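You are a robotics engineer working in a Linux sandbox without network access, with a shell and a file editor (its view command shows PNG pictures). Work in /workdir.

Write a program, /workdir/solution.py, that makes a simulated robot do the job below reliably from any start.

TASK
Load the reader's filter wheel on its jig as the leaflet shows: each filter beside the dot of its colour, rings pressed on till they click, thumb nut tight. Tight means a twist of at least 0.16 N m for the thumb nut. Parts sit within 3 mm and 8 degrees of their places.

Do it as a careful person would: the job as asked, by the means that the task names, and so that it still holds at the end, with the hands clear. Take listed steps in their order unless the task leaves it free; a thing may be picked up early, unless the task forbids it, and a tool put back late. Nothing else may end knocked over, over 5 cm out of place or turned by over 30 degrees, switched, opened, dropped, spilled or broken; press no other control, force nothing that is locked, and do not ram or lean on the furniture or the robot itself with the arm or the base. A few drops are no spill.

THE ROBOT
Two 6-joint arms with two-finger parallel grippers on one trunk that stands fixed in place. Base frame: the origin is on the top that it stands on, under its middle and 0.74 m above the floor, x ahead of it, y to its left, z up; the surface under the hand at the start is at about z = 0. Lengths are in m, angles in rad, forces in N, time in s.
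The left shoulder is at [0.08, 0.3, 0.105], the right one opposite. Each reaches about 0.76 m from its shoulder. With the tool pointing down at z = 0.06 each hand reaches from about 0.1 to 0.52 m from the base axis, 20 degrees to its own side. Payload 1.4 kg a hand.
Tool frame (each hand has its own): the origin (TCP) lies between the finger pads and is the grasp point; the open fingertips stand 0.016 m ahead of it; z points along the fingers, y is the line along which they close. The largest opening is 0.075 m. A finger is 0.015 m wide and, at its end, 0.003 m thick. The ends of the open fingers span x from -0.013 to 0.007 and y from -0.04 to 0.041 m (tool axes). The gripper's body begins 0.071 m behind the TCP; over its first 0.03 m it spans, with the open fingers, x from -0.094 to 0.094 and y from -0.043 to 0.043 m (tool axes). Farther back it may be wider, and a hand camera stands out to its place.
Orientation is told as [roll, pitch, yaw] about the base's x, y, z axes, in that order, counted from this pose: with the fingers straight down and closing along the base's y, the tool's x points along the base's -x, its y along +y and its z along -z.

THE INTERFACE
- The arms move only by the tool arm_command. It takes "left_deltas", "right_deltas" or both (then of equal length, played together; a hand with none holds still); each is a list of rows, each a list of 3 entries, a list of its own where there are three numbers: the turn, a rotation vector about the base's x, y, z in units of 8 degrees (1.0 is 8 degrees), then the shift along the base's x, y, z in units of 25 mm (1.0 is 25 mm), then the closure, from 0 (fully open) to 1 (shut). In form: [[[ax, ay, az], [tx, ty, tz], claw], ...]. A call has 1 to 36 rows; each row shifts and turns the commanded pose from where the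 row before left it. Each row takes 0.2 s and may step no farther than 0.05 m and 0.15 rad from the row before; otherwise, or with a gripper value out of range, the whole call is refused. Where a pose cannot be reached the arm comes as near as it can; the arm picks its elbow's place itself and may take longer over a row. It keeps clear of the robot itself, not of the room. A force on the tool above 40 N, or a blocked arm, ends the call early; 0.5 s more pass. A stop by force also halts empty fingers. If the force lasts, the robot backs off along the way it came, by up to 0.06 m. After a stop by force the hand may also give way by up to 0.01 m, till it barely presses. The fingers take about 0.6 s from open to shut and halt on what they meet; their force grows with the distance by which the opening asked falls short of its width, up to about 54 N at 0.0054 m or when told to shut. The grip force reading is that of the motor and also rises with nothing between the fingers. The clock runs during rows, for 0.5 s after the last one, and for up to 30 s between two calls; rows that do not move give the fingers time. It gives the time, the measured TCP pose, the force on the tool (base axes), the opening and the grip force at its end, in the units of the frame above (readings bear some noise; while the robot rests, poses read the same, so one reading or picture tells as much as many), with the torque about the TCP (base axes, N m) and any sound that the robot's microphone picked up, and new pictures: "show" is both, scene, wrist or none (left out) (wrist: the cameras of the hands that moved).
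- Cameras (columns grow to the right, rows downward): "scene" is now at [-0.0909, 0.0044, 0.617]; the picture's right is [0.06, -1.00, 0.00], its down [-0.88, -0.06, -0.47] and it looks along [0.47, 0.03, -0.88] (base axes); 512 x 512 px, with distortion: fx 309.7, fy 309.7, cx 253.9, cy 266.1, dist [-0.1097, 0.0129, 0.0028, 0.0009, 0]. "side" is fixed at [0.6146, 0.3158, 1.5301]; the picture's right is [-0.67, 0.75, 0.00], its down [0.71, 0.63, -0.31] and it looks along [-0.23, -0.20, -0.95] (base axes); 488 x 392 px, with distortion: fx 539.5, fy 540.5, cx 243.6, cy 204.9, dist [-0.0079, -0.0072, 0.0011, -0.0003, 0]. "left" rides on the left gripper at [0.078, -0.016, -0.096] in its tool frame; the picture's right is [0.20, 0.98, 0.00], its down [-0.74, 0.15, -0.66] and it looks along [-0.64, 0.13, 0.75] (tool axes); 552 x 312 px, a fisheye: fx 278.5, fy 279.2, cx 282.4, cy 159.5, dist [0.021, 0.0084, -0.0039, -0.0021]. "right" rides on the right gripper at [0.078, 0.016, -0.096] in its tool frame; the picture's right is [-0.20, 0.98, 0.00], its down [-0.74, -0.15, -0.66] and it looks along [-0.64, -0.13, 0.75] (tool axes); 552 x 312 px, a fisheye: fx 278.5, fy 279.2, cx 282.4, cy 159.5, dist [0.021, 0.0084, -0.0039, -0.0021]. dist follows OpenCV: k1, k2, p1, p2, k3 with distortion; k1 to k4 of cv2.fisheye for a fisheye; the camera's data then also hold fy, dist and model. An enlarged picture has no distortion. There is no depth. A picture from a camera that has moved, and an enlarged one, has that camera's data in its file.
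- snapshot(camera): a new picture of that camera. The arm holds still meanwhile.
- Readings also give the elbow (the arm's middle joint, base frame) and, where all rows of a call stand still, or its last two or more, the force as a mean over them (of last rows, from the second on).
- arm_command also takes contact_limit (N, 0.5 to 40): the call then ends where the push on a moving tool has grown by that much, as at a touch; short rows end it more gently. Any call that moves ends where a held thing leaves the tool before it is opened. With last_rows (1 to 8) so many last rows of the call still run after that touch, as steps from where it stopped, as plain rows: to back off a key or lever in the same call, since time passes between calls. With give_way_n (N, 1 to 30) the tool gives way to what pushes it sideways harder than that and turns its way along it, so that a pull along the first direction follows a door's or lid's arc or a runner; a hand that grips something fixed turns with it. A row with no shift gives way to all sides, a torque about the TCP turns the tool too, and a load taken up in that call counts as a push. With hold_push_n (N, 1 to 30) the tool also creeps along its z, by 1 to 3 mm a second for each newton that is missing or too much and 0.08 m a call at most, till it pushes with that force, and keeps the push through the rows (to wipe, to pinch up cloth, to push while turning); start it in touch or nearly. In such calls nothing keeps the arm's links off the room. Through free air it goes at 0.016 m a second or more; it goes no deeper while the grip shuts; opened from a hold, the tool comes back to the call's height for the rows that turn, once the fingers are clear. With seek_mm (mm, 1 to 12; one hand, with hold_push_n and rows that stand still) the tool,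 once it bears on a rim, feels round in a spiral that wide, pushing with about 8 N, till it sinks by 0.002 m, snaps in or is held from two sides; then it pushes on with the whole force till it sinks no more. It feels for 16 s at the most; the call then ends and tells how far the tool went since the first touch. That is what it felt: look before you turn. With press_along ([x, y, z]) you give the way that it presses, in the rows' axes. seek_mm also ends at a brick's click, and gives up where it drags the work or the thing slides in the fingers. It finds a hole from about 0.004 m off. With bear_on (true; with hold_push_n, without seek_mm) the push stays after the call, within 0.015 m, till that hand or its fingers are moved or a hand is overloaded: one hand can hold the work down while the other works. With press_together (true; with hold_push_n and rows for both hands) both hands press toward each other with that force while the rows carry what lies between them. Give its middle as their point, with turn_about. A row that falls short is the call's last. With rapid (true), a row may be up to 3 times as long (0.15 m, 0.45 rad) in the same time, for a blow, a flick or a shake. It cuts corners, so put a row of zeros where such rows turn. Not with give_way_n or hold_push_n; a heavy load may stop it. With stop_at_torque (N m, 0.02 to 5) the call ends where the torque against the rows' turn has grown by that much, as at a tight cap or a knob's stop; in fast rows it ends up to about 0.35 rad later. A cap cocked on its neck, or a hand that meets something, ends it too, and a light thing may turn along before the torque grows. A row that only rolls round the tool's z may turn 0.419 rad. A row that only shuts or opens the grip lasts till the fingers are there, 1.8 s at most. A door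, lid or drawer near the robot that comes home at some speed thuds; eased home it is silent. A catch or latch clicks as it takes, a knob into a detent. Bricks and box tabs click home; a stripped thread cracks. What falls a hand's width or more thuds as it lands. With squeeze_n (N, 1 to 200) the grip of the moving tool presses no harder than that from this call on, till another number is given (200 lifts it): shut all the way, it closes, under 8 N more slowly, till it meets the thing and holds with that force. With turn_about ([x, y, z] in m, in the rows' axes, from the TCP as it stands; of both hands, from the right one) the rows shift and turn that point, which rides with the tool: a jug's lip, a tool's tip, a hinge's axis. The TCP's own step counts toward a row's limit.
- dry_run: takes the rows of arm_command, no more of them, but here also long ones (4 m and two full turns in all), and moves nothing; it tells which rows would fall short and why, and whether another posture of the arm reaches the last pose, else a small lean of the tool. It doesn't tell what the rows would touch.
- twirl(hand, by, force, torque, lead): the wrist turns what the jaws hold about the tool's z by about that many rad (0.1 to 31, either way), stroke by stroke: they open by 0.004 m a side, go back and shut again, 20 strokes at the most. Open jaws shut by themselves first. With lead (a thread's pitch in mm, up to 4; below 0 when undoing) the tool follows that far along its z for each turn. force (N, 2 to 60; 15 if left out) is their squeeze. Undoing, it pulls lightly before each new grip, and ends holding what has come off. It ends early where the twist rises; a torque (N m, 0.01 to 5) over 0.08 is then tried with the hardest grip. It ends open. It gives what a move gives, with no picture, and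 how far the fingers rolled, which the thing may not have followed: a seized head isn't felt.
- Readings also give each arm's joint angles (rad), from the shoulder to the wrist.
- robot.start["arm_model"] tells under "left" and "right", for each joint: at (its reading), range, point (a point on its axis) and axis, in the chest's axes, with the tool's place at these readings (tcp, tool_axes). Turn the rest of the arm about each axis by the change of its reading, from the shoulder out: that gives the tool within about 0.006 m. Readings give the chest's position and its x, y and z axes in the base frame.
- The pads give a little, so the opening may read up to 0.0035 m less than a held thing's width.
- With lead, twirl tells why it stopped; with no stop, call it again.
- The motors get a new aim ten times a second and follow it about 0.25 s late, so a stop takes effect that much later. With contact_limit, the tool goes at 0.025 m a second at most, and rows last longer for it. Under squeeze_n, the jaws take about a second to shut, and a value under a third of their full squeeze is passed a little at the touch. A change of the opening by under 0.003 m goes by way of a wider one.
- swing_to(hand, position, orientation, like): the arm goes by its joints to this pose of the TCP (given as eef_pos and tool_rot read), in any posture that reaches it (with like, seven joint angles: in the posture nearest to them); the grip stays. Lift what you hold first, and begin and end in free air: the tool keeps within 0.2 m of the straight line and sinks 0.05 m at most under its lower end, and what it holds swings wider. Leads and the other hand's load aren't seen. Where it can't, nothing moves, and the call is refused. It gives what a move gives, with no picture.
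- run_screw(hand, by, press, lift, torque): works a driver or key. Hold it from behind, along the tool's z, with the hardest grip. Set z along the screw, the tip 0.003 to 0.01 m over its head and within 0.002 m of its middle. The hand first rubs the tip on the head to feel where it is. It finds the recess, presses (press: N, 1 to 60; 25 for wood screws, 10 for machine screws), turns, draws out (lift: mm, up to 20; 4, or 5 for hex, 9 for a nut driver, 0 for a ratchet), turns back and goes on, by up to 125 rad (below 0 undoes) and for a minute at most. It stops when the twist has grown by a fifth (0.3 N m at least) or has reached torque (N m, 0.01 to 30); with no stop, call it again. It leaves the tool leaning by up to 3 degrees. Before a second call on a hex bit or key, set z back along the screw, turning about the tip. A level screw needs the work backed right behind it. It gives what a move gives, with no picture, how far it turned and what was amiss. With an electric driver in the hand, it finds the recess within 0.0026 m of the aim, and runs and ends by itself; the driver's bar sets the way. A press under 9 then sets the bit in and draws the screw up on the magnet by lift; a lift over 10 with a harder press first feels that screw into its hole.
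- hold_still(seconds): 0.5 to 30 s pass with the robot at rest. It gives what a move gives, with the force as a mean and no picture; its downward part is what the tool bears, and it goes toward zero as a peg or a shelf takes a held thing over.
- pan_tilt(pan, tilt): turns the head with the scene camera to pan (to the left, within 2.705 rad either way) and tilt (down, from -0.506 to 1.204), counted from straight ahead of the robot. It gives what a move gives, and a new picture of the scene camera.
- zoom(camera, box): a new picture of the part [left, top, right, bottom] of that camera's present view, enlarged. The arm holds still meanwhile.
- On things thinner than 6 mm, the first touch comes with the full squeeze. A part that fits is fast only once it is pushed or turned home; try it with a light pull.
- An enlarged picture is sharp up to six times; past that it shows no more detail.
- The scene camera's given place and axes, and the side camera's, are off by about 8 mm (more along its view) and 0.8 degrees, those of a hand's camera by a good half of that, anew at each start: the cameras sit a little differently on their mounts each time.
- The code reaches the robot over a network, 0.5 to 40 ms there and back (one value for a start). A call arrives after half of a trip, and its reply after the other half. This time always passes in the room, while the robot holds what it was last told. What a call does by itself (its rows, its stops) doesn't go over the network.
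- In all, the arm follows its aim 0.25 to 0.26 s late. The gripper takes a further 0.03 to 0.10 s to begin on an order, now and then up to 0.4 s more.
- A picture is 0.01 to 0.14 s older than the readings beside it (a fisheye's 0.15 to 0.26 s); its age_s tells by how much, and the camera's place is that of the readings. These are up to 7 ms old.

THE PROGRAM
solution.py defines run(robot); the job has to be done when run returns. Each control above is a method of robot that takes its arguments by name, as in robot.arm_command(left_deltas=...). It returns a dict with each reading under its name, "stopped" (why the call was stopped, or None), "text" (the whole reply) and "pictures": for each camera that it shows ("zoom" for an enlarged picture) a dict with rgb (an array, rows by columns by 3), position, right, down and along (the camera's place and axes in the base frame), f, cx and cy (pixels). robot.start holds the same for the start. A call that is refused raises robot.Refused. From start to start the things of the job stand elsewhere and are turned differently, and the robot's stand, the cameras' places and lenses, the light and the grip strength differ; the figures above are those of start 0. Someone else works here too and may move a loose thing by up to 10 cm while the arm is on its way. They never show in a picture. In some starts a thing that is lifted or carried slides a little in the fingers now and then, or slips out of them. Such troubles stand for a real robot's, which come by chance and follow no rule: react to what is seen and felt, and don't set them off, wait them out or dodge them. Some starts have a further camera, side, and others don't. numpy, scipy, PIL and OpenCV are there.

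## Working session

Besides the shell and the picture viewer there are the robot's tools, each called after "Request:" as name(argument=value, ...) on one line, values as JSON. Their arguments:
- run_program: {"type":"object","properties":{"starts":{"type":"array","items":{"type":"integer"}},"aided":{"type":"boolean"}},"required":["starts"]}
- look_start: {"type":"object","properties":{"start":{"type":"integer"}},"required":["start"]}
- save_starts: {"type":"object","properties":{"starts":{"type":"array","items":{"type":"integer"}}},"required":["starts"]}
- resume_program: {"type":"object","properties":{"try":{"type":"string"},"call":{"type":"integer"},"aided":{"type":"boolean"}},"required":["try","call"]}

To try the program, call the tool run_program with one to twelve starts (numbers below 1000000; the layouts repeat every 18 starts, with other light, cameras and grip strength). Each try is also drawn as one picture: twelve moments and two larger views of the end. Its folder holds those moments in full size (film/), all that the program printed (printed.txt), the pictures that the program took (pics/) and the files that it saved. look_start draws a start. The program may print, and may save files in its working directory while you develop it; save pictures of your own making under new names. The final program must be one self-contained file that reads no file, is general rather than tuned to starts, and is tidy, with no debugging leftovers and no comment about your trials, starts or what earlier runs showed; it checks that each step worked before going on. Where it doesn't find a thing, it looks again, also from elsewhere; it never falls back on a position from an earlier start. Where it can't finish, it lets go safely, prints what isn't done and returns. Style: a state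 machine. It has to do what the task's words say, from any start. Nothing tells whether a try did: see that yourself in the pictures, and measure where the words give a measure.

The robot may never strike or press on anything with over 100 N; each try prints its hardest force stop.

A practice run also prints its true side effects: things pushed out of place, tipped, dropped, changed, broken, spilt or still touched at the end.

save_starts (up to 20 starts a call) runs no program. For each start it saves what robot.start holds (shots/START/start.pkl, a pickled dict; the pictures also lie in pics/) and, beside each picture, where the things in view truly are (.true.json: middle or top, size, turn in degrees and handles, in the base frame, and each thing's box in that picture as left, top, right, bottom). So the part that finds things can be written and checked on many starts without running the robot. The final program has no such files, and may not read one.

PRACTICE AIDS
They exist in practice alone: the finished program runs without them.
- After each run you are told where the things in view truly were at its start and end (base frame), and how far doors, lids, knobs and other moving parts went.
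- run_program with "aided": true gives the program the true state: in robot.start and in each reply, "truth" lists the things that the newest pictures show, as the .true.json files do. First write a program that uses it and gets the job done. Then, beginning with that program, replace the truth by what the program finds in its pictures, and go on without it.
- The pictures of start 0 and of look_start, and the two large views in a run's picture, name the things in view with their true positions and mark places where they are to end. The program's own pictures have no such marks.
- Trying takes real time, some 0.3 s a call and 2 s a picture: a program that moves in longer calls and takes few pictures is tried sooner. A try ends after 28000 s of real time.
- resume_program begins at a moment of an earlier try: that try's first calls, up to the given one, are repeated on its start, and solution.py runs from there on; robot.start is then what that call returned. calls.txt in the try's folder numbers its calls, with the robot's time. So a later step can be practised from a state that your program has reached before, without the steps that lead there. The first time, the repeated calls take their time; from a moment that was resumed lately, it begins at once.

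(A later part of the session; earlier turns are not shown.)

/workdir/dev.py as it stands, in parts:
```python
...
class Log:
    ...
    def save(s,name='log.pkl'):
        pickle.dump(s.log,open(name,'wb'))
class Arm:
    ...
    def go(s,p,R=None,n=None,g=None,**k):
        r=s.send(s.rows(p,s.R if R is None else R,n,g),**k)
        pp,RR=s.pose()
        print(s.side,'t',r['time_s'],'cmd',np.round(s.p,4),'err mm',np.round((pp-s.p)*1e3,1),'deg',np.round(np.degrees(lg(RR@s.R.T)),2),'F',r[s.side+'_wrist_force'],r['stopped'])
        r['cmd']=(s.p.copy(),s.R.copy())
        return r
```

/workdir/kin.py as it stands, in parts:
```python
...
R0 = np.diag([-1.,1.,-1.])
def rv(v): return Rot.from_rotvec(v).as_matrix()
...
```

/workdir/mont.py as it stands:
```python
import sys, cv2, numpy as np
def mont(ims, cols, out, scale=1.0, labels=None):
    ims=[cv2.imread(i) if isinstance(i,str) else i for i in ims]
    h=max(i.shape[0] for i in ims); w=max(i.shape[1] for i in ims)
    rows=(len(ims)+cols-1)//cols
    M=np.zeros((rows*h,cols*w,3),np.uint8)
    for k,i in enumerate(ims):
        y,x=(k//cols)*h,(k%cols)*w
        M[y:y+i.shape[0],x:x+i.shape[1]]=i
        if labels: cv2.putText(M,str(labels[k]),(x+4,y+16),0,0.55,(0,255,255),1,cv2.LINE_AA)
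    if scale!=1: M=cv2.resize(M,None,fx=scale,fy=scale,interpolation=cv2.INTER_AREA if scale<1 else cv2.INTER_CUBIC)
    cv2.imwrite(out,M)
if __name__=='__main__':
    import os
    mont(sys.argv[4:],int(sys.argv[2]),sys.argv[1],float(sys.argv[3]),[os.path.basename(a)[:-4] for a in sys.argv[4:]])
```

```bash
cd /workdir; cat >> dev.py <<'EOF'
def toolR(yaw,tilt): return rv([0,0,yaw])@rv([0,-np.radians(tilt),0])@R0
def radial(side,p): return np.arctan2(p[1]-(0.3 if side=='left' else -0.3),p[0]-0.06)
def axes(c): return np.array([c['right'],c['down'],c['along']],float)
def proj(c,X):
    P=(np.atleast_2d(X)-c['position'])@axes(c).T
    d=c.get('dist'); fy=c.get('fy',c['f'])
    if d is not None and c.get('model')=='fisheye':
        r=np.hypot(P[:,0],P[:,1])+1e-12; th=np.arctan2(r,P[:,2]); t2=th*th
        k=th*(1+t2*(d[0]+t2*(d[1]+t2*(d[2]+t2*d[3]))))/r
        x,y=P[:,0]*k,P[:,1]*k
    else:
        x,y=P[:,0]/P[:,2],P[:,1]/P[:,2]
        if d is not None:
            r2=x*x+y*y; k=1+r2*(d[0]+r2*(d[1]+r2*d[4]))
            x,y=x*k+2*d[2]*x*y+d[3]*(r2+2*x*x), y*k+d[2]*(r2+2*y*y)+2*d[3]*x*y
    return np.c_[c['f']*x+c['cx'],fy*y+c['cy']]
def zoom_at(robot,cam,X,size,pic=None):
    if pic is None: pic=robot.snapshot(camera=cam)['pictures'][cam]
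    u,v=proj(pic,X)[0]; h=pic['f']*size/2/np.linalg.norm(np.array(X)-pic['position'])
    H,W=pic['rgb'].shape[:2]
    b=[int(max(0,u-h)),int(max(0,v-h)),int(min(W,u+h)),int(min(H,v+h))]
    r=robot.zoom(camera=cam,box=b); z=r['pictures']['zoom']
    print('zoom',cam,b,r['text'],z['rgb'].shape,z['f'],z['cx'],z['cy'],np.round(z['along'],3),np.round(pic['along'],3))
    return z
EOF
cat > solution.py <<'EOF'
import sys, os
sys.path.insert(0,'/workdir')
from dev import *
def run(robot):
    robot=Log(robot)
    L=Arm(robot,'left'); Rr=Arm(robot,'right')
    sc=robot.start['pictures']['scene']
    w=np.array([0.215,0.226,0.013])
    zoom_at(robot,'scene',w,0.17,sc)
    zoom_at(robot,'scene',[0.395,0.02,0.02],0.2,sc)
    # wheel
    for z,t in ((0.11,0),(0.07,0),(0.07,20)):
        r=L.go([w[0],w[1],z],toolR(radial('left',w),t),show='wrist')
        zoom_at(robot,'left',w,0.16,r['pictures']['left'])
        zoom_at(robot,'left',w,0.06,r['pictures']['left'])
    L.go([0.25,0.2,0.12],toolR(-0.5,15))
    j=np.array([0.395,0.02,0.02])
    for d,z,t in ((0.05,0.12,15),(0.0,0.10,20)):
        yaw=radial('left',j)
        r=L.go([j[0]-d*np.cos(yaw),j[1]-d*np.sin(yaw),z],toolR(yaw,t),show='wrist')
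        zoom_at(robot,'left',j,0.2,r['pictures']['left'])
        zoom_at(robot,'left',j+[0,0,0.015],0.07,r['pictures']['left'])
    # fingers from the side
    r=L.go([0.2,0.1,0.12],toolR(-np.pi/2,0),show='wrist')
    zoom_at(robot,'scene',[0.2,0.13,0.17],0.25,sc)
    r=L.go([0.2,0.1,0.12],g=1,n=5,show='wrist')
    zoom_at(robot,'scene',[0.2,0.1,0.13],0.08,sc)
    zoom_at(robot,'left',L.p,0.06,r['pictures']['left'])
    # right hand's view of the left hand
    r=Rr.go([0.2,-0.03,0.16],toolR(np.pi/2,35),show='wrist')
    zoom_at(robot,'right',[0.2,0.1,0.15],0.15,r['pictures']['right'])
    L.go([0.3,0.25,0.12],toolR(0,0),g=0)
    for X in ([0.209,-0.055,0.009],[0.406,-0.138,0.008]):
        for z,t in ((0.07,0),(0.05,20)):
            Rr.go([X[0],X[1],0.08],toolR(radial('right',X),t))
            r=Rr.go([X[0],X[1],z],show='wrist')
            zoom_at(robot,'right',X,0.05,r['pictures']['right'])
        Rr.go([X[0],X[1],0.08])
    for X,t in (([0.479,0.153,0.012],15),([0.475,0.35,0.009],15)):
        L.go([X[0],X[1],0.09],toolR(radial('left',X),t))
        r=L.go([X[0],X[1],0.06],show='wrist')
        zoom_at(robot,'left',X,0.05,r['pictures']['left'])
        L.go([X[0],X[1],0.09])
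    robot.save()
EOF
```

```text
(no output)
```

Request:
run_program(starts=[0])

```text
start 0: the program ran to its end; ended at 41 s after 48 calls; force stops 0; side effects: none; picture: runs/004_start0/film.png
truly, at the start (base frame, m): filter wheel middle [0.215, 0.226, 0.013], turned -70.0 degrees; purple filter middle [0.323, -0.171, 0.009], turned -94.0 degrees; blue filter middle [0.172, 0.016, 0.009], turned -176.0 degrees; green filter middle [0.301, -0.293, 0.009], turned -134.0 degrees; yellow filter middle [0.296, -0.218, 0.009], turned -156.0 degrees; orange filter middle [0.179, -0.111, 0.009], turned -31.0 degrees; red filter middle [0.209, -0.055, 0.009], turned -135.0 degrees; dust cover middle [0.475, 0.35, 0.009], turned 66.0 degrees; retaining ring middle [0.406, -0.138, 0.008], turned -6.0 degrees; retaining ring middle [0.397, -0.203, 0.008], turned -101.0 degrees; retaining ring middle [0.416, -0.308, 0.008], turned -70.0 degrees; retaining ring middle [0.488, -0.029, 0.008], turned 19.0 degrees; retaining ring middle [0.466, -0.174, 0.008], turned -5.0 degrees; retaining ring middle [0.564, -0.239, 0.008], turned -28.0 degrees; thumb nut middle [0.479, 0.153, 0.012], turned -127.0 degrees; red sample tube middle [0.268, -0.431, 0.065], turned -90.0 degrees
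truly, at the end (base frame, m): filter wheel middle [0.215, 0.226, 0.013], turned -70.0 degrees; purple filter middle [0.323, -0.171, 0.009], turned -94.0 degrees; blue filter middle [0.172, 0.016, 0.009], turned -176.0 degrees; green filter middle [0.301, -0.293, 0.009], turned -134.0 degrees; yellow filter middle [0.296, -0.218, 0.009], turned -156.0 degrees; orange filter middle [0.179, -0.111, 0.009], turned -31.0 degrees; red filter middle [0.209, -0.055, 0.009], turned -135.0 degrees; dust cover middle [0.475, 0.35, 0.009], turned 66.0 degrees; retaining ring middle [0.406, -0.138, 0.008], turned -6.0 degrees; retaining ring middle [0.397, -0.203, 0.008], turned -101.0 degrees; retaining ring middle [0.416, -0.308, 0.008], turned -70.0 degrees; retaining ring middle [0.488, -0.029, 0.008], turned 19.0 degrees; retaining ring middle [0.466, -0.174, 0.008], turned -5.0 degrees; retaining ring middle [0.564, -0.239, 0.008], turned -28.0 degrees; thumb nut middle [0.479, 0.153, 0.012], turned -127.0 degrees; rotor middle [0.437, -0.495, 0.019], turned -90.0 degrees
1, 113] 3.47 times; it has an f, cx and cy of its own (552, 552, 3) 966.1 -633.6 672.6 [ 0.62   0.034 -0.784] [ 0.62   0.034 -0.784]
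right t 24.1 cmd [ 0.209 -0.055  0.08 ] err mm [ 67.1 -89.4  -9.8] deg [ -7.13   5.95 -30.5 ] F [2.1, 3.2, 0.9] None
right t 25.0 cmd [ 0.209 -0.055  0.05 ] err mm [ 66.7 -90.   -9.3] deg [ -7.13   5.79 -30.53] F [-0.4, 0.9, 1.2] None
zoom right [439, 16, 523, 99] 3.03 times; it has an f, cx and cy of its own (552, 552, 3) 844.2 -536.3 702.8 [ 0.752  0.238 -0.615] [ 0.752  0.238 -0.615]
right t 26.0 cmd [ 0.209 -0.055  0.08 ] err mm [ 66.7 -90.2 -10.3] deg [ -7.21   5.87 -30.53] F [-0.6, 0.5, -2.7] None
right t 28.4 cmd [ 0.406 -0.138  0.08 ] err mm [ 42.6 -80.6 -10.7] deg [ -9.92   2.46 -25.47] F [-3.2, -0.4, -1.9] None
right t 29.1 cmd [ 0.406 -0.138  0.07 ] err mm [ 42.8 -80.8 -11.3] deg [ -9.92   2.46 -25.47] F [2.7, 0.8, 0.9] None
zoom right [390, 0, 477, 62] 3.77 times; it has an f, cx and cy of its own (552, 552, 3) 1051.2 -444.3 883.4 [ 0.58  -0.259 -0.773] [ 0.58  -0.259 -0.772]
right t 30.3 cmd [ 0.406 -0.138  0.08 ] err mm [ 43.6 -81.9 -11.3] deg [ -1.9    6.52 -27.11] F [5.4, 1.9, 0.4] None
right t 31.3 cmd [ 0.406 -0.138  0.05 ] err mm [ 43.9 -81.5 -10.2] deg [ -1.8    6.31 -27.1 ] F [-0.8, -0.7, 0.4] None
zoom right [388, 0, 491, 54] 3.13 times; it has an f, cx and cy of its own (552, 552, 3) 870.4 -362.8 805.3 [ 0.796 -0.166 -0.582] [ 0.796 -0.166 -0.582]
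right t 32.3 cmd [ 0.406 -0.138  0.08 ] err mm [ 43.4 -81.6 -13.1] deg [ -1.85   6.53 -27.1 ] F [-1.8, -0.6, -2.3] None
left t 34.6 cmd [0.479 0.153 0.09 ] err mm [-1.2 -0.6  1.7] deg [ 2.1   5.63 -0.01] F [-6.3, 2.6, -1.8] None
left t 35.6 cmd [0.479 0.153 0.06 ] err mm [-0.3 -0.5  0.4] deg [2.08 5.94 0.02] F [4.5, -2.2, -0.2] None
zoom left [244, 46, 330, 132] 5.93 times; it has an f, cx and cy of its own (552, 552, 3) 1652.5 246.2 715.3 [ 0.75  -0.122 -0.65 ] [ 0.75  -0.122 -0.65 ]
left t 36.6 cmd [0.479 0.153 0.09 ] err mm [-1.2  0.3  1.1] deg [1.99 5.67 0.02] F [-5.1, 1.2, -1.9] None
left t 38.7 cmd [0.475 0.35  0.09 ] err mm [-1.2 -0.4  0.2] deg [-0.56  6.15 -0.13] F [5.8, 1.1, 0.0] None
left t 39.7 cmd [0.475 0.35  0.06 ] err mm [-1.1  0.   1.7] deg [-0.57  6.15 -0.02] F [2.5, -0.7, 0.9] None
zoom left [243, 44, 327, 128] 6.05 times; it has an f, cx and cy of its own (552, 552, 3) 1684.8 258.8 742.5 [ 0.729  0.223 -0.647] [ 0.729  0.223 -0.647]
left t 40.7 cmd [0.475 0.35  0.09 ] err mm [-0.9 -0.4  1.2] deg [-0.56  6.1  -0.02] F [-4.8, -0.2, -2.6] None
```

```bash
cd /workdir; cat runs/004_start0/printed.txt; ls runs/004_start0/pics/*.png | xargs -n1 basename | tr '\n' ' '; python3 - <<'EOF'
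import pickle
L=pickle.load(open('runs/004_start0/log.pkl','rb'))
for i,(n,k,r) in enumerate(L):
    if n=='arm_command':
        ex={a:b for a,b in r.items() if not any(w in a for w in ('eef','rot','force','torque','opening','elbow','chest','head','pictures','text','time','stopped'))}
        print(i,{a:b for a,b in ex.items() if 'joint angles' not in a and 'allow' not in a})
EOF
```

```text
zoom scene [126, 229, 200, 303] 6.67 times; it has an f, cx and cy of its own (512, 512, 3) 2064.6 872.4 258.0 [ 0.468  0.029 -0.883] [ 0.468  0.029 -0.883]
zoom scene [219, 165, 300, 245] 6.22 times; it has an f, cx and cy of its own (512, 512, 3) 1926.6 220.7 641.7 [ 0.468  0.029 -0.883] [ 0.468  0.029 -0.883]
left t 2.3 cmd [0.215 0.226 0.11 ] err mm [0.6 0.  0.9] deg [-0.26  0.12  0.25] F [2.7, -2.5, 1.5] None
zoom left [178, 0, 389, 172] 2.23 times; it has an f, cx and cy of its own (552, 552, 3) 620.3 272.7 469.6 [ 0.636 -0.16  -0.755] [ 0.636 -0.158 -0.755]
zoom left [244, 28, 323, 107] 6.20 times; it has an f, cx and cy of its own (552, 552, 3) 1725.8 268.7 880.0 [ 0.636 -0.16  -0.755] [ 0.636 -0.158 -0.755]
left t 3.3 cmd [0.215 0.226 0.07 ] err mm [0.3 0.  0.8] deg [-0.31  0.02 -0.09] F [0.1, -0.4, 2.1] None
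zoom left [157, 0, 411, 218] 1.80 times; it has an f, cx and cy of its own (552, 552, 3) 502.6 271.8 391.9 [ 0.636 -0.16  -0.754] [ 0.637 -0.161 -0.754]
zoom left [236, 44, 331, 139] 5.38 times; it has an f, cx and cy of its own (552, 552, 3) 1498.3 269.2 661.7 [ 0.636 -0.16  -0.755] [ 0.637 -0.161 -0.754]
left t 4.6 cmd [0.215 0.226 0.07 ] err mm [0.4 0.3 0.1] deg [2.76 5.8  0.14] F [1.3, -1.1, 0.4] None
zoom left [155, 0, 421, 206] 1.71 times; it has an f, cx and cy of its own (552, 552, 3) 475.7 262.1 398.6 [ 0.782 -0.223 -0.582] [ 0.782 -0.223 -0.583]
zoom left [238, 23, 338, 123] 4.90 times; it has an f, cx and cy of its own (552, 552, 3) 1365.8 244.8 731.4 [ 0.782 -0.223 -0.581] [ 0.782 -0.223 -0.583]
left t 5.9 cmd [0.25 0.2  0.12] err mm [-0.1 -0.9 -0.2] deg [ 3.12  5.47 -0.03] F [-2.0, 2.1, -1.7] None
left t 8.0 cmd [0.3566 0.0521 0.12  ] err mm [-0.5  0.3  1.2] deg [4.01 4.62 0.04] F [-4.5, 3.1, -2.8] None
zoom left [157, 0, 393, 218] 1.96 times; it has an f, cx and cy of its own (552, 552, 3) 546.3 295.4 401.2 [ 0.662 -0.379 -0.647] [ 0.662 -0.379 -0.647]
zoom left [230, 68, 318, 155] 6.01 times; it has an f, cx and cy of its own (552, 552, 3) 1673.1 329.5 576.3 [ 0.661 -0.379 -0.647] [ 0.662 -0.379 -0.647]
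left t 9.3 cmd [0.395 0.02  0.1  ] err mm [0.8 0.  1. ] deg [4.04 4.84 0.13] F [-5.8, 4.4, -2.4] None
zoom left [140, 0, 438, 200] 1.49 times; it has an f, cx and cy of its own (552, 552, 3) 414.8 260.8 391.0 [ 0.702 -0.413 -0.581] [ 0.702 -0.412 -0.581]
zoom left [232, 8, 344, 120] 4.25 times; it has an f, cx and cy of its own (552, 552, 3) 1184.5 248.4 720.6 [ 0.702 -0.413 -0.581] [ 0.702 -0.412 -0.581]
left t 11.9 cmd [0.2  0.1  0.12] err mm [-0.1 -0.7  0.3] deg [6.19 0.19 0.28] F [2.6, -3.2, 0.5] None
zoom scene [121, 164, 262, 305] 3.50 times; it has an f, cx and cy of its own (512, 512, 3) 1085.0 483.2 372.5 [ 0.468  0.029 -0.883] [ 0.468  0.029 -0.883]
left t 13.9 cmd [0.2  0.1  0.12] err mm [0.  0.4 0.3] deg [ 6.25 -0.   -0.01] F [0.7, -0.8, -0.4] None
zoom scene [190, 226, 233, 269] 11.77 times; it has an f, cx and cy of its own (512, 512, 3) 3646.2 758.7 477.1 [ 0.468  0.029 -0.883] [ 0.468  0.029 -0.883]
zoom left [217, 84, 349, 215] 4.01 times; it has an f, cx and cy of its own (552, 552, 3) 1117.5 273.3 318.8 [ 0.132 -0.556 -0.821] [ 0.132 -0.556 -0.821]
right t 16.5 cmd [ 0.2  -0.03  0.16] err mm [ 66.3 -90.  -10. ] deg [ -9.39   9.39 -29.46] F [2.4, 0.2, 1.6] None
zoom right [399, 111, 530, 243] 2.48 times; it has an f, cx and cy of its own (552, 552, 3) 690.7 -306.6 213.0 [ 0.52   0.728 -0.447] [ 0.52   0.728 -0.446]
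left t 20.0 cmd [0.3  0.25 0.12] err mm [-1.3  0.4  0.6] deg [ 0.14  6.19 -0.41] F [2.8, -0.2, 0.8] None
right t 22.0 cmd [ 0.209 -0.055  0.08 ] err mm [ 67.1 -89.9  -8.7] deg [-12.41  -2.95 -28.97] F [1.1, 0.9, 0.2] None
right t 22.7 cmd [ 0.209 -0.055  0.07 ] err mm [ 66.4 -89.7  -8.7] deg [-12.36  -2.84 -28.86] F [0.0, 0.7, 1.3] None
zoom right [444, 36, 521, 113] 3.47 times; it has an f, cx and cy of its own (552, 552, 3) 966.1 -633.6 672.6 [ 0.62   0.034 -0.784] [ 0.62   0.034 -0.784]
right t 24.1 cmd [ 0.209 -0.055  0.08 ] err mm [ 67.1 -89.4  -9.8] deg [ -7.13   5.95 -30.5 ] F [2.1, 3.2, 0.9] None
right t 25.0 cmd [ 0.209 -0.055  0.05 ] err mm [ 66.7 -90.   -9.3] deg [ -7.13   5.79 -30.53] F [-0.4, 0.9, 1.2] None
zoom right [439, 16, 523, 99] 3.03 times; it has an f, cx and cy of its own (552, 552, 3) 844.2 -536.3 702.8 [ 0.752  0.238 -0.615] [ 0.752  0.238 -0.615]
right t 26.0 cmd [ 0.209 -0.055  0.08 ] err mm [ 66.7 -90.2 -10.3] deg [ -7.21   5.87 -30.53] F [-0.6, 0.5, -2.7] None
right t 28.4 cmd [ 0.406 -0.138  0.08 ] err mm [ 42.6 -80.6 -10.7] deg [ -9.92   2.46 -25.47] F [-3.2, -0.4, -1.9] None
right t 29.1 cmd [ 0.406 -0.138  0.07 ] err mm [ 42.8 -80.8 -11.3] deg [ -9.92   2.46 -25.47] F [2.7, 0.8, 0.9] None
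zoom right [390, 0, 477, 62] 3.77 times; it has an f, cx and cy of its own (552, 552, 3) 1051.2 -444.3 883.4 [ 0.58  -0.259 -0.773] [ 0.58  -0.259 -0.772]
right t 30.3 cmd [ 0.406 -0.138  0.08 ] err mm [ 43.6 -81.9 -11.3] deg [ -1.9    6.52 -27.11] F [5.4, 1.9, 0.4] None
right t 31.3 cmd [ 0.406 -0.138  0.05 ] err mm [ 43.9 -81.5 -10.2] deg [ -1.8    6.31 -27.1 ] F [-0.8, -0.7, 0.4] None
zoom right [388, 0, 491, 54] 3.13 times; it has an f, cx and cy of its own (552, 552, 3) 870.4 -362.8 805.3 [ 0.796 -0.166 -0.582] [ 0.796 -0.166 -0.582]
right t 32.3 cmd [ 0.406 -0.138  0.08 ] err mm [ 43.4 -81.6 -13.1] deg [ -1.85   6.53 -27.1 ] F [-1.8, -0.6, -2.3] None
left t 34.6 cmd [0.479 0.153 0.09 ] err mm [-1.2 -0.6  1.7] deg [ 2.1   5.63 -0.01] F [-6.3, 2.6, -1.8] None
left t 35.6 cmd [0.479 0.153 0.06 ] err mm [-0.3 -0.5  0.4] deg [2.08 5.94 0.02] F [4.5, -2.2, -0.2] None
zoom left [244, 46, 330, 132] 5.93 times; it has an f, cx and cy of its own (552, 552, 3) 1652.5 246.2 715.3 [ 0.75  -0.122 -0.65 ] [ 0.75  -0.122 -0.65 ]
left t 36.6 cmd [0.479 0.153 0.09 ] err mm [-1.2  0.3  1.1] deg [1.99 5.67 0.02] F [-5.1, 1.2, -1.9] None
left t 38.7 cmd [0.475 0.35  0.09 ] err mm [-1.2 -0.4  0.2] deg [-0.56  6.15 -0.13] F [5.8, 1.1, 0.0] None
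left t 39.7 cmd [0.475 0.35  0.06 ] err mm [-1.1  0.   1.7] deg [-0.57  6.15 -0.02] F [2.5, -0.7, 0.9] None
zoom left [243, 44, 327, 128] 6.05 times; it has an f, cx and cy of its own (552, 552, 3) 1684.8 258.8 742.5 [ 0.729  0.223 -0.647] [ 0.729  0.223 -0.647]
left t 40.7 cmd [0.475 0.35  0.09 ] err mm [-0.9 -0.4  1.2] deg [-0.56  6.1  -0.02] F [-4.8, -0.2, -2.6] None
000_left.png 000_right.png 000_scene.png 000_side.png 001_zoom.png 002_zoom.png 003_left.png 004_zoom.png 005_zoom.png 006_left.png 007_zoom.png 008_zoom.png 009_left.png 010_zoom.png 011_zoom.png 014_left.png 015_zoom.png 016_zoom.png 017_left.png 018_zoom.png 019_zoom.png 020_left.png 022_zoom.png 023_left.png 024_zoom.png 025_zoom.png 026_right.png 027_zoom.png 031_right.png 032_zoom.png 034_right.png 035_zoom.png 039_right.png 040_zoom.png 043_right.png 044_zoom.png 047_left.png 049_zoom.png 052_left.png 053_zoom.png 3 {'cmd': (array([0.215, 0.226, 0.11 ]), array([[-0.90242959,  0.43083735,  0.        ],
       [ 0.43083735,  0.90242959,  0.        ],
       [ 0.        ,  0.        , -1.        ]]))}
6 {'cmd': (array([0.215, 0.226, 0.07 ]), array([[-0.90242959,  0.43083735,  0.        ],
       [ 0.43083735,  0.90242959,  0.        ],
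       [ 0.        ,  0.        , -1.        ]]))}
9 {'left hand out of reach, approached as far as the arm can': "row 3 (row 3: the arm would meet the robot's body; short by 0.0 m and 0.105 rad)", 'cmd': (array([0.215, 0.226, 0.07 ]), array([[-0.84800643,  0.43083735,  0.3086491 ],
       [ 0.40485468,  0.90242959, -0.14735505],
       [-0.34202014,  0.        , -0.93969262]]))}
12 {'cmd': (array([0.25, 0.2 , 0.12]), array([[-0.84767966,  0.47942554,  0.22713508],
       [ 0.46308951,  0.87758256, -0.12408446],
       [-0.25881905,  0.        , -0.96592583]]))}
13 {'cmd': (array([0.35663591, 0.05206551, 0.12      ]), array([[-0.74113728,  0.64131013,  0.19858713],
       [ 0.61945802,  0.76728177, -0.16598328],
       [-0.25881905,  0.        , -0.96592583]]))}
16 {'cmd': (array([0.395, 0.02 , 0.1  ]), array([[-0.72100902,  0.64131013,  0.26242582],
       [ 0.6026344 ,  0.76728177, -0.21934098],
       [-0.34202014,  0.        , -0.93969262]]))}
19 {'cmd': (array([0.2 , 0.1 , 0.12]), array([[-2.22044605e-16,  1.00000000e+00,  0.00000000e+00],
       [ 1.00000000e+00,  2.22044605e-16,  0.00000000e+00],
       [ 0.00000000e+00,  0.00000000e+00, -1.00000000e+00]]))}
21 {'cmd': (array([0.2 , 0.1 , 0.12]), array([[-2.22044605e-16,  1.00000000e+00,  0.00000000e+00],
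       [ 1.00000000e+00,  2.22044605e-16,  0.00000000e+00],
       [ 0.00000000e+00,  0.00000000e+00, -1.00000000e+00]]))}
24 {'right hand out of reach, approached as far as the arm can': 'row 10 (row 10: the arm would meet the other arm; short by 0.016 m and 0.087 rad)', 'cmd': (array([ 0.2 , -0.03,  0.16]), array([[-1.81888292e-16, -1.00000000e+00,  1.27359553e-16],
       [-8.19152044e-01,  2.22044605e-16,  5.73576436e-01],
       [-5.73576436e-01,  0.00000000e+00, -8.19152044e-01]]))}
26 {'cmd': (array([0.3 , 0.25, 0.12]), array([[-1.,  0.,  0.],
       [ 0.,  1.,  0.],
       [ 0.,  0., -1.]]))}
27 {'cmd': (array([ 0.209, -0.055,  0.08 ]), array([[-0.51961501, -0.85440052,  0.        ],
       [-0.85440052,  0.51961501,  0.        ],
       [ 0.        ,  0.        , -1.        ]]))}
28 {'cmd': (array([ 0.209, -0.055,  0.07 ]), array([[-0.51961501, -0.85440052,  0.        ],
       [-0.85440052,  0.51961501,  0.        ],
       [ 0.        ,  0.        , -1.        ]]))}
30 {'cmd': (array([ 0.209, -0.055,  0.08 ]), array([[-0.48827839, -0.85440052,  0.1777188 ],
       [-0.80287386,  0.51961501,  0.29222219],
       [-0.34202014,  0.        , -0.93969262]]))}
31 {'cmd': (array([ 0.209, -0.055,  0.05 ]), array([[-0.48827839, -0.85440052,  0.1777188 ],
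       [-0.80287386,  0.51961501,  0.29222219],
       [-0.34202014,  0.        , -0.93969262]]))}
33 {'cmd': (array([ 0.209, -0.055,  0.08 ]), array([[-0.48827839, -0.85440052,  0.1777188 ],
       [-0.80287386,  0.51961501,  0.29222219],
       [-0.34202014,  0.        , -0.93969262]]))}
34 {'right hand out of reach, approached as far as the arm can': 'row 9 (row 9: joint 4 at its end (1 is at the shoulder); short by 0.025 m and 0.087 rad)', 'cmd': (array([ 0.406, -0.138,  0.08 ]), array([[-0.90564746, -0.42403147,  0.        ],
       [-0.42403147,  0.90564746,  0.        ],
       [ 0.        ,  0.        , -1.        ]]))}
35 {'cmd': (array([ 0.406, -0.138,  0.07 ]), array([[-0.90564746, -0.42403147,  0.        ],
       [-0.42403147,  0.90564746,  0.        ],
       [ 0.        ,  0.        , -1.        ]]))}
37 {'cmd': (array([ 0.406, -0.138,  0.08 ]), array([[-0.85103023, -0.42403147,  0.30974967],
       [-0.39845924,  0.90564746,  0.1450273 ],
       [-0.34202014,  0.        , -0.93969262]]))}
38 {'cmd': (array([ 0.406, -0.138,  0.05 ]), array([[-0.85103023, -0.42403147,  0.30974967],
       [-0.39845924,  0.90564746,  0.1450273 ],
       [-0.34202014,  0.        , -0.93969262]]))}
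40 {'cmd': (array([ 0.406, -0.138,  0.08 ]), array([[-0.85103023, -0.42403147,  0.30974967],
       [-0.39845924,  0.90564746,  0.1450273 ],
       [-0.34202014,  0.        , -0.93969262]]))}
41 {'cmd': (array([0.479, 0.153, 0.09 ]), array([[-0.91145951,  0.33105253,  0.24422484],
       [ 0.31977219,  0.94361232, -0.0856827 ],
       [-0.25881905,  0.        , -0.96592583]]))}
42 {'cmd': (array([0.479, 0.153, 0.06 ]), array([[-0.91145951,  0.33105253,  0.24422484],
       [ 0.31977219,  0.94361232, -0.0856827 ],
       [-0.25881905,  0.        , -0.96592583]]))}
44 {'cmd': (array([0.479, 0.153, 0.09 ]), array([[-0.91145951,  0.33105253,  0.24422484],
       [ 0.31977219,  0.94361232, -0.0856827 ],
       [-0.25881905,  0.        , -0.96592583]]))}
45 {'cmd': (array([0.475, 0.35 , 0.09 ]), array([[-0.9589906 , -0.11961688,  0.25696076],
       [-0.11554104,  0.99282013,  0.03095913],
       [-0.25881905,  0.        , -0.96592583]]))}
46 {'cmd': (array([0.475, 0.35 , 0.06 ]), array([[-0.9589906 , -0.11961688,  0.25696076],
       [-0.11554104,  0.99282013,  0.03095913],
       [-0.25881905,  0.        , -0.96592583]]))}
48 {'cmd': (array([0.475, 0.35 , 0.09 ]), array([[-0.9589906 , -0.11961688,  0.25696076],
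       [-0.11554104,  0.99282013,  0.03095913],
       [-0.25881905,  0.        , -0.96592583]]))}
```

```bash
cd /workdir; P=runs/004_start0/pics; python3 mont.py tmp/a.png 3 0.9 $P/004_zoom.png $P/007_zoom.png $P/008_zoom.png $P/015_zoom.png $P/016_zoom.png $P/019_zoom.png;  python3 mont.py tmp/b.png 3 0.9 $P/022_zoom.png $P/024_zoom.png $P/025_zoom.png $P/027_zoom.png $P/049_zoom.png $P/053_zoom.png $P/020_left.png $P/023_left.png $P/026_right.png
```

```text
(no output)
```

View /workdir/tmp/a.png

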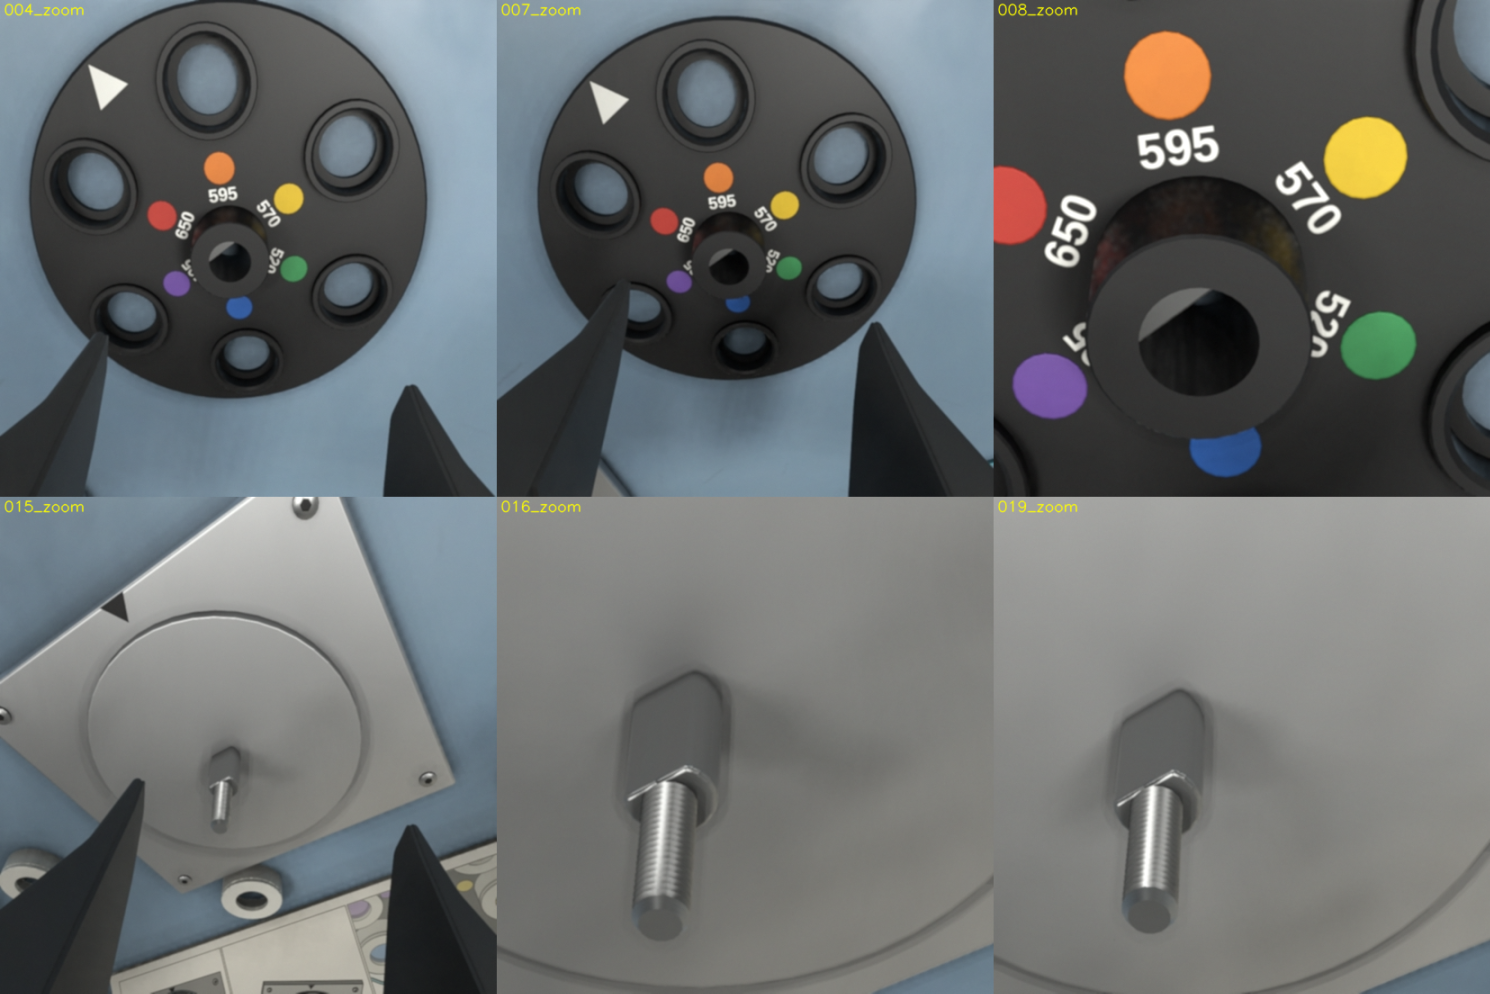

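View /workdir/tmp/b.png

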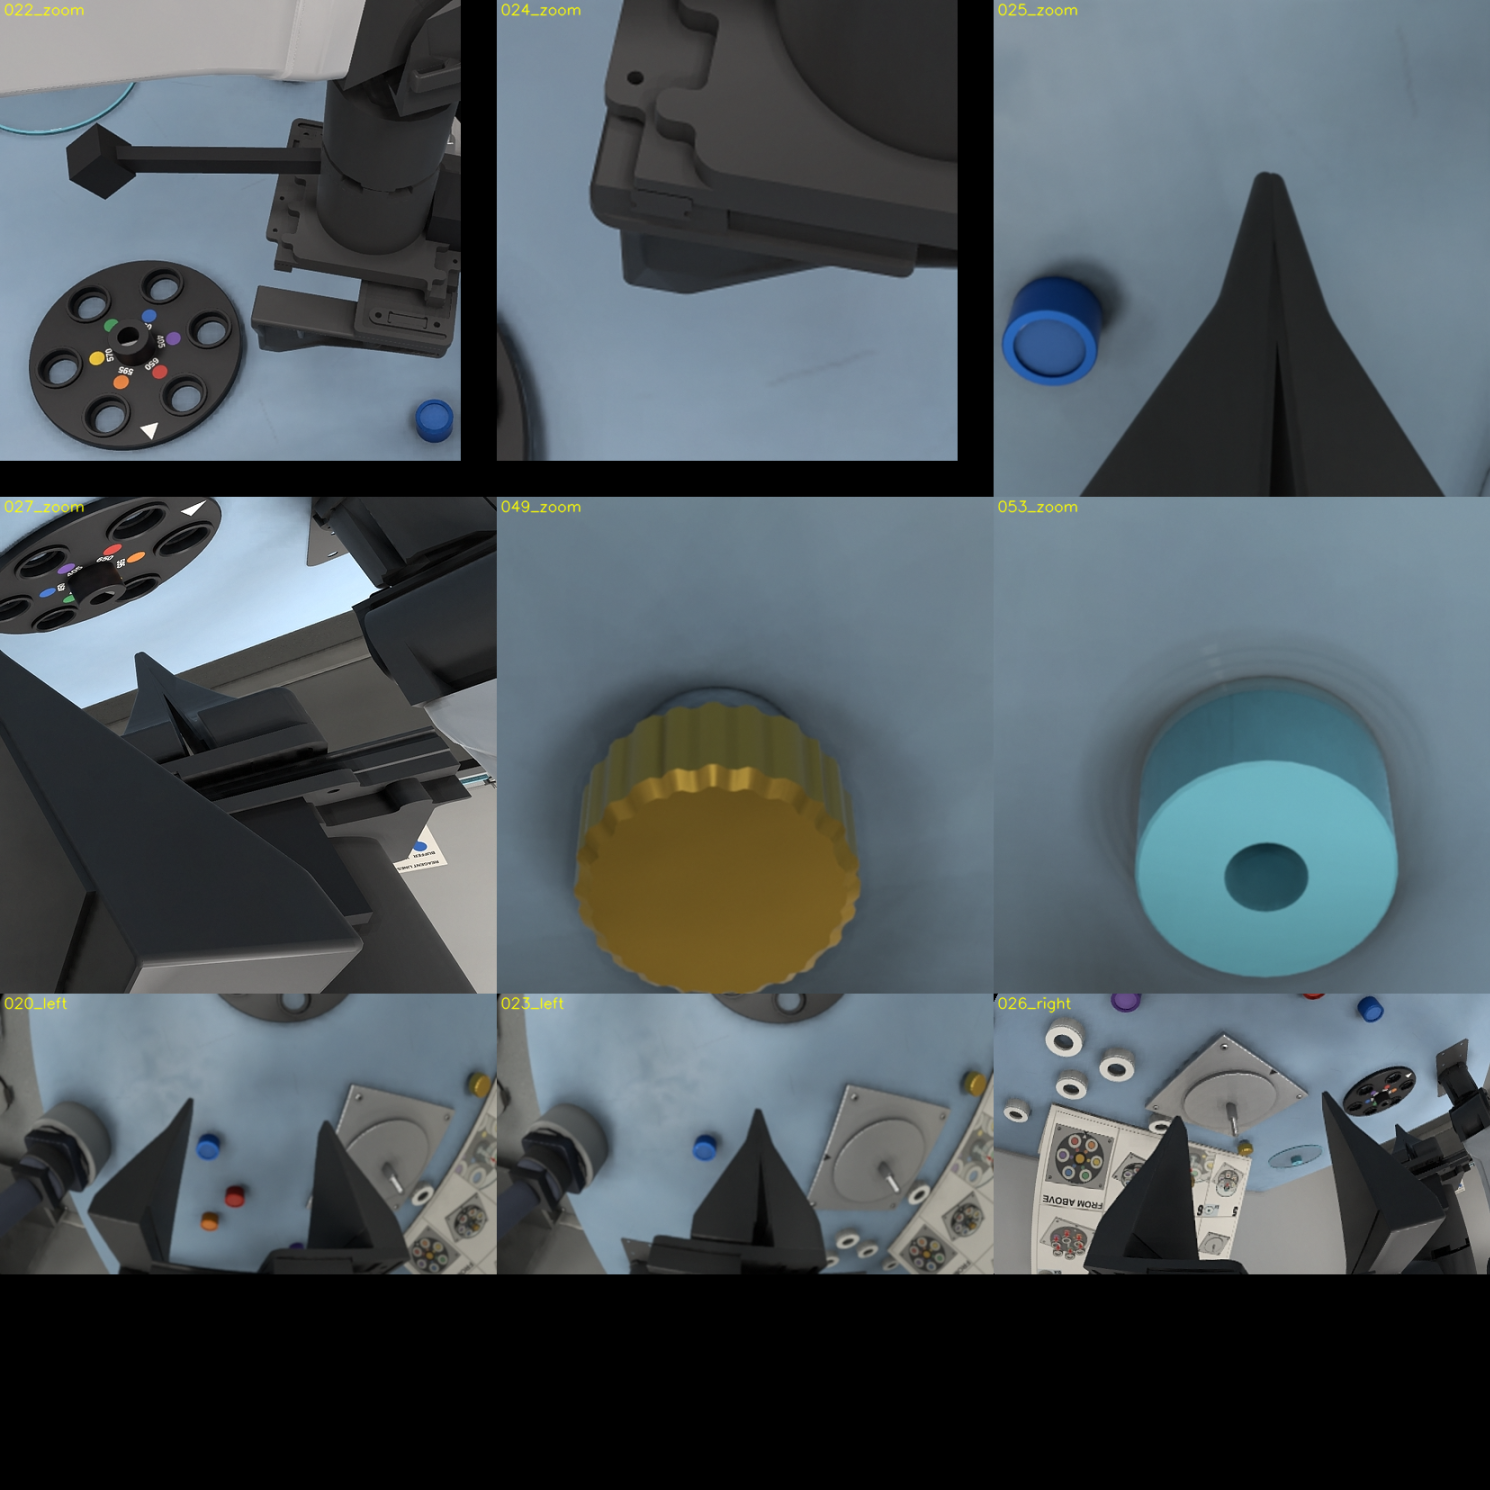

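```bash
cd /workdir; cat > vis0.py <<'EOF'
import numpy as np, cv2, pickle
from dev import *
from scipy.optimize import least_squares
from scipy.ndimage import map_coordinates
def circ(c,r,n=60,a0=0,a1=2*np.pi):
    a=a0+(np.arange(n)+.5)/n*(a1-a0)
    return np.array(c)+r*np.c_[np.cos(a),np.sin(a),0*a], np.c_[-np.sin(a),np.cos(a),0*a]
def seg(a,b,n=8):
    a=np.array(a,float);b=np.array(b,float); t=(np.arange(n)+.5)/n*.8+.1
    return a+t[:,None]*(b-a), np.tile((b-a)/np.linalg.norm(b-a),(n,1))
def search(img,uv,nr,L):
    s=np.arange(-L-1,L+1.01,0.5)
    X=(uv[:,None,:]+s[None,:,None]*nr[:,None,:]).astype(np.float32)
    tg=np.c_[-nr[:,1],nr[:,0]].astype(np.float32)
    pr=sum(cv2.remap(img,X[...,0]+k*tg[:,None,0],X[...,1]+k*tg[:,None,1],cv2.INTER_CUBIC,borderMode=cv2.BORDER_REPLICATE) for k in (-1.5,0,1.5))/3
    g=np.linalg.norm(pr[:,2:]-pr[:,:-2],axis=2); s=s[1:-1]
    pk=(g[:,1:-1]>=g[:,2:])&(g[:,1:-1]>g[:,:-2])
    sc=g[:,1:-1]*pk*np.exp(-.5*(s[1:-1]/L)**2)
    k=sc.argmax(1)+1; i=np.arange(len(uv))
    a,b,c=g[i,k-1],g[i,k],g[i,k+1]
    d=s[k]+0.5*0.5*(a-c)/np.minimum(a-2*b+c,-1e-9)
    H,W=img.shape[:2]
    ok=(sc.max(1)>2)&(uv[:,0]>3)&(uv[:,1]>3)&(uv[:,0]<W-4)&(uv[:,1]<H-4)
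    return d,b,ok
def prep(c): return cv2.GaussianBlur(c['rgb'].astype(np.float32),(0,0),0.8)
def draw(c,uv,col=(0,255,0),s=2,im=None):
    if im is None: im=cv2.resize(c['rgb'][:,:,::-1],None,fx=s,fy=s,interpolation=cv2.INTER_CUBIC)
    for u,v in uv:
        if abs(u)<5000 and abs(v)<5000: cv2.circle(im,(int(round(((u+.5)*s-.5)*16)),int(round(((v+.5)*s-.5)*16))),16,col,-1,cv2.LINE_AA,4)
    return im
def ray(c,uv):
    uv=np.atleast_2d(np.array(uv,float))
    d=np.c_[(uv[:,0]-c['cx'])/c['f'],(uv[:,1]-c['cy'])/c['f'],np.ones(len(uv))]@axes(c)
    return d/np.linalg.norm(d,axis=1)[:,None]
def onplane(c,uv,z):
    d=ray(c,uv); return c['position']+d*((z-c['position'][2])/d[:,2])[:,None]
def pics(run):
    L=pickle.load(open(run+'/log.pkl','rb'))
    return L
EOF
P=runs/004_start0/pics; python3 mont.py tmp/a.png 2 1.5 $P/001_zoom.png $P/002_zoom.png $P/010_zoom.png $P/011_zoom.png
```

```text
(no output)
```

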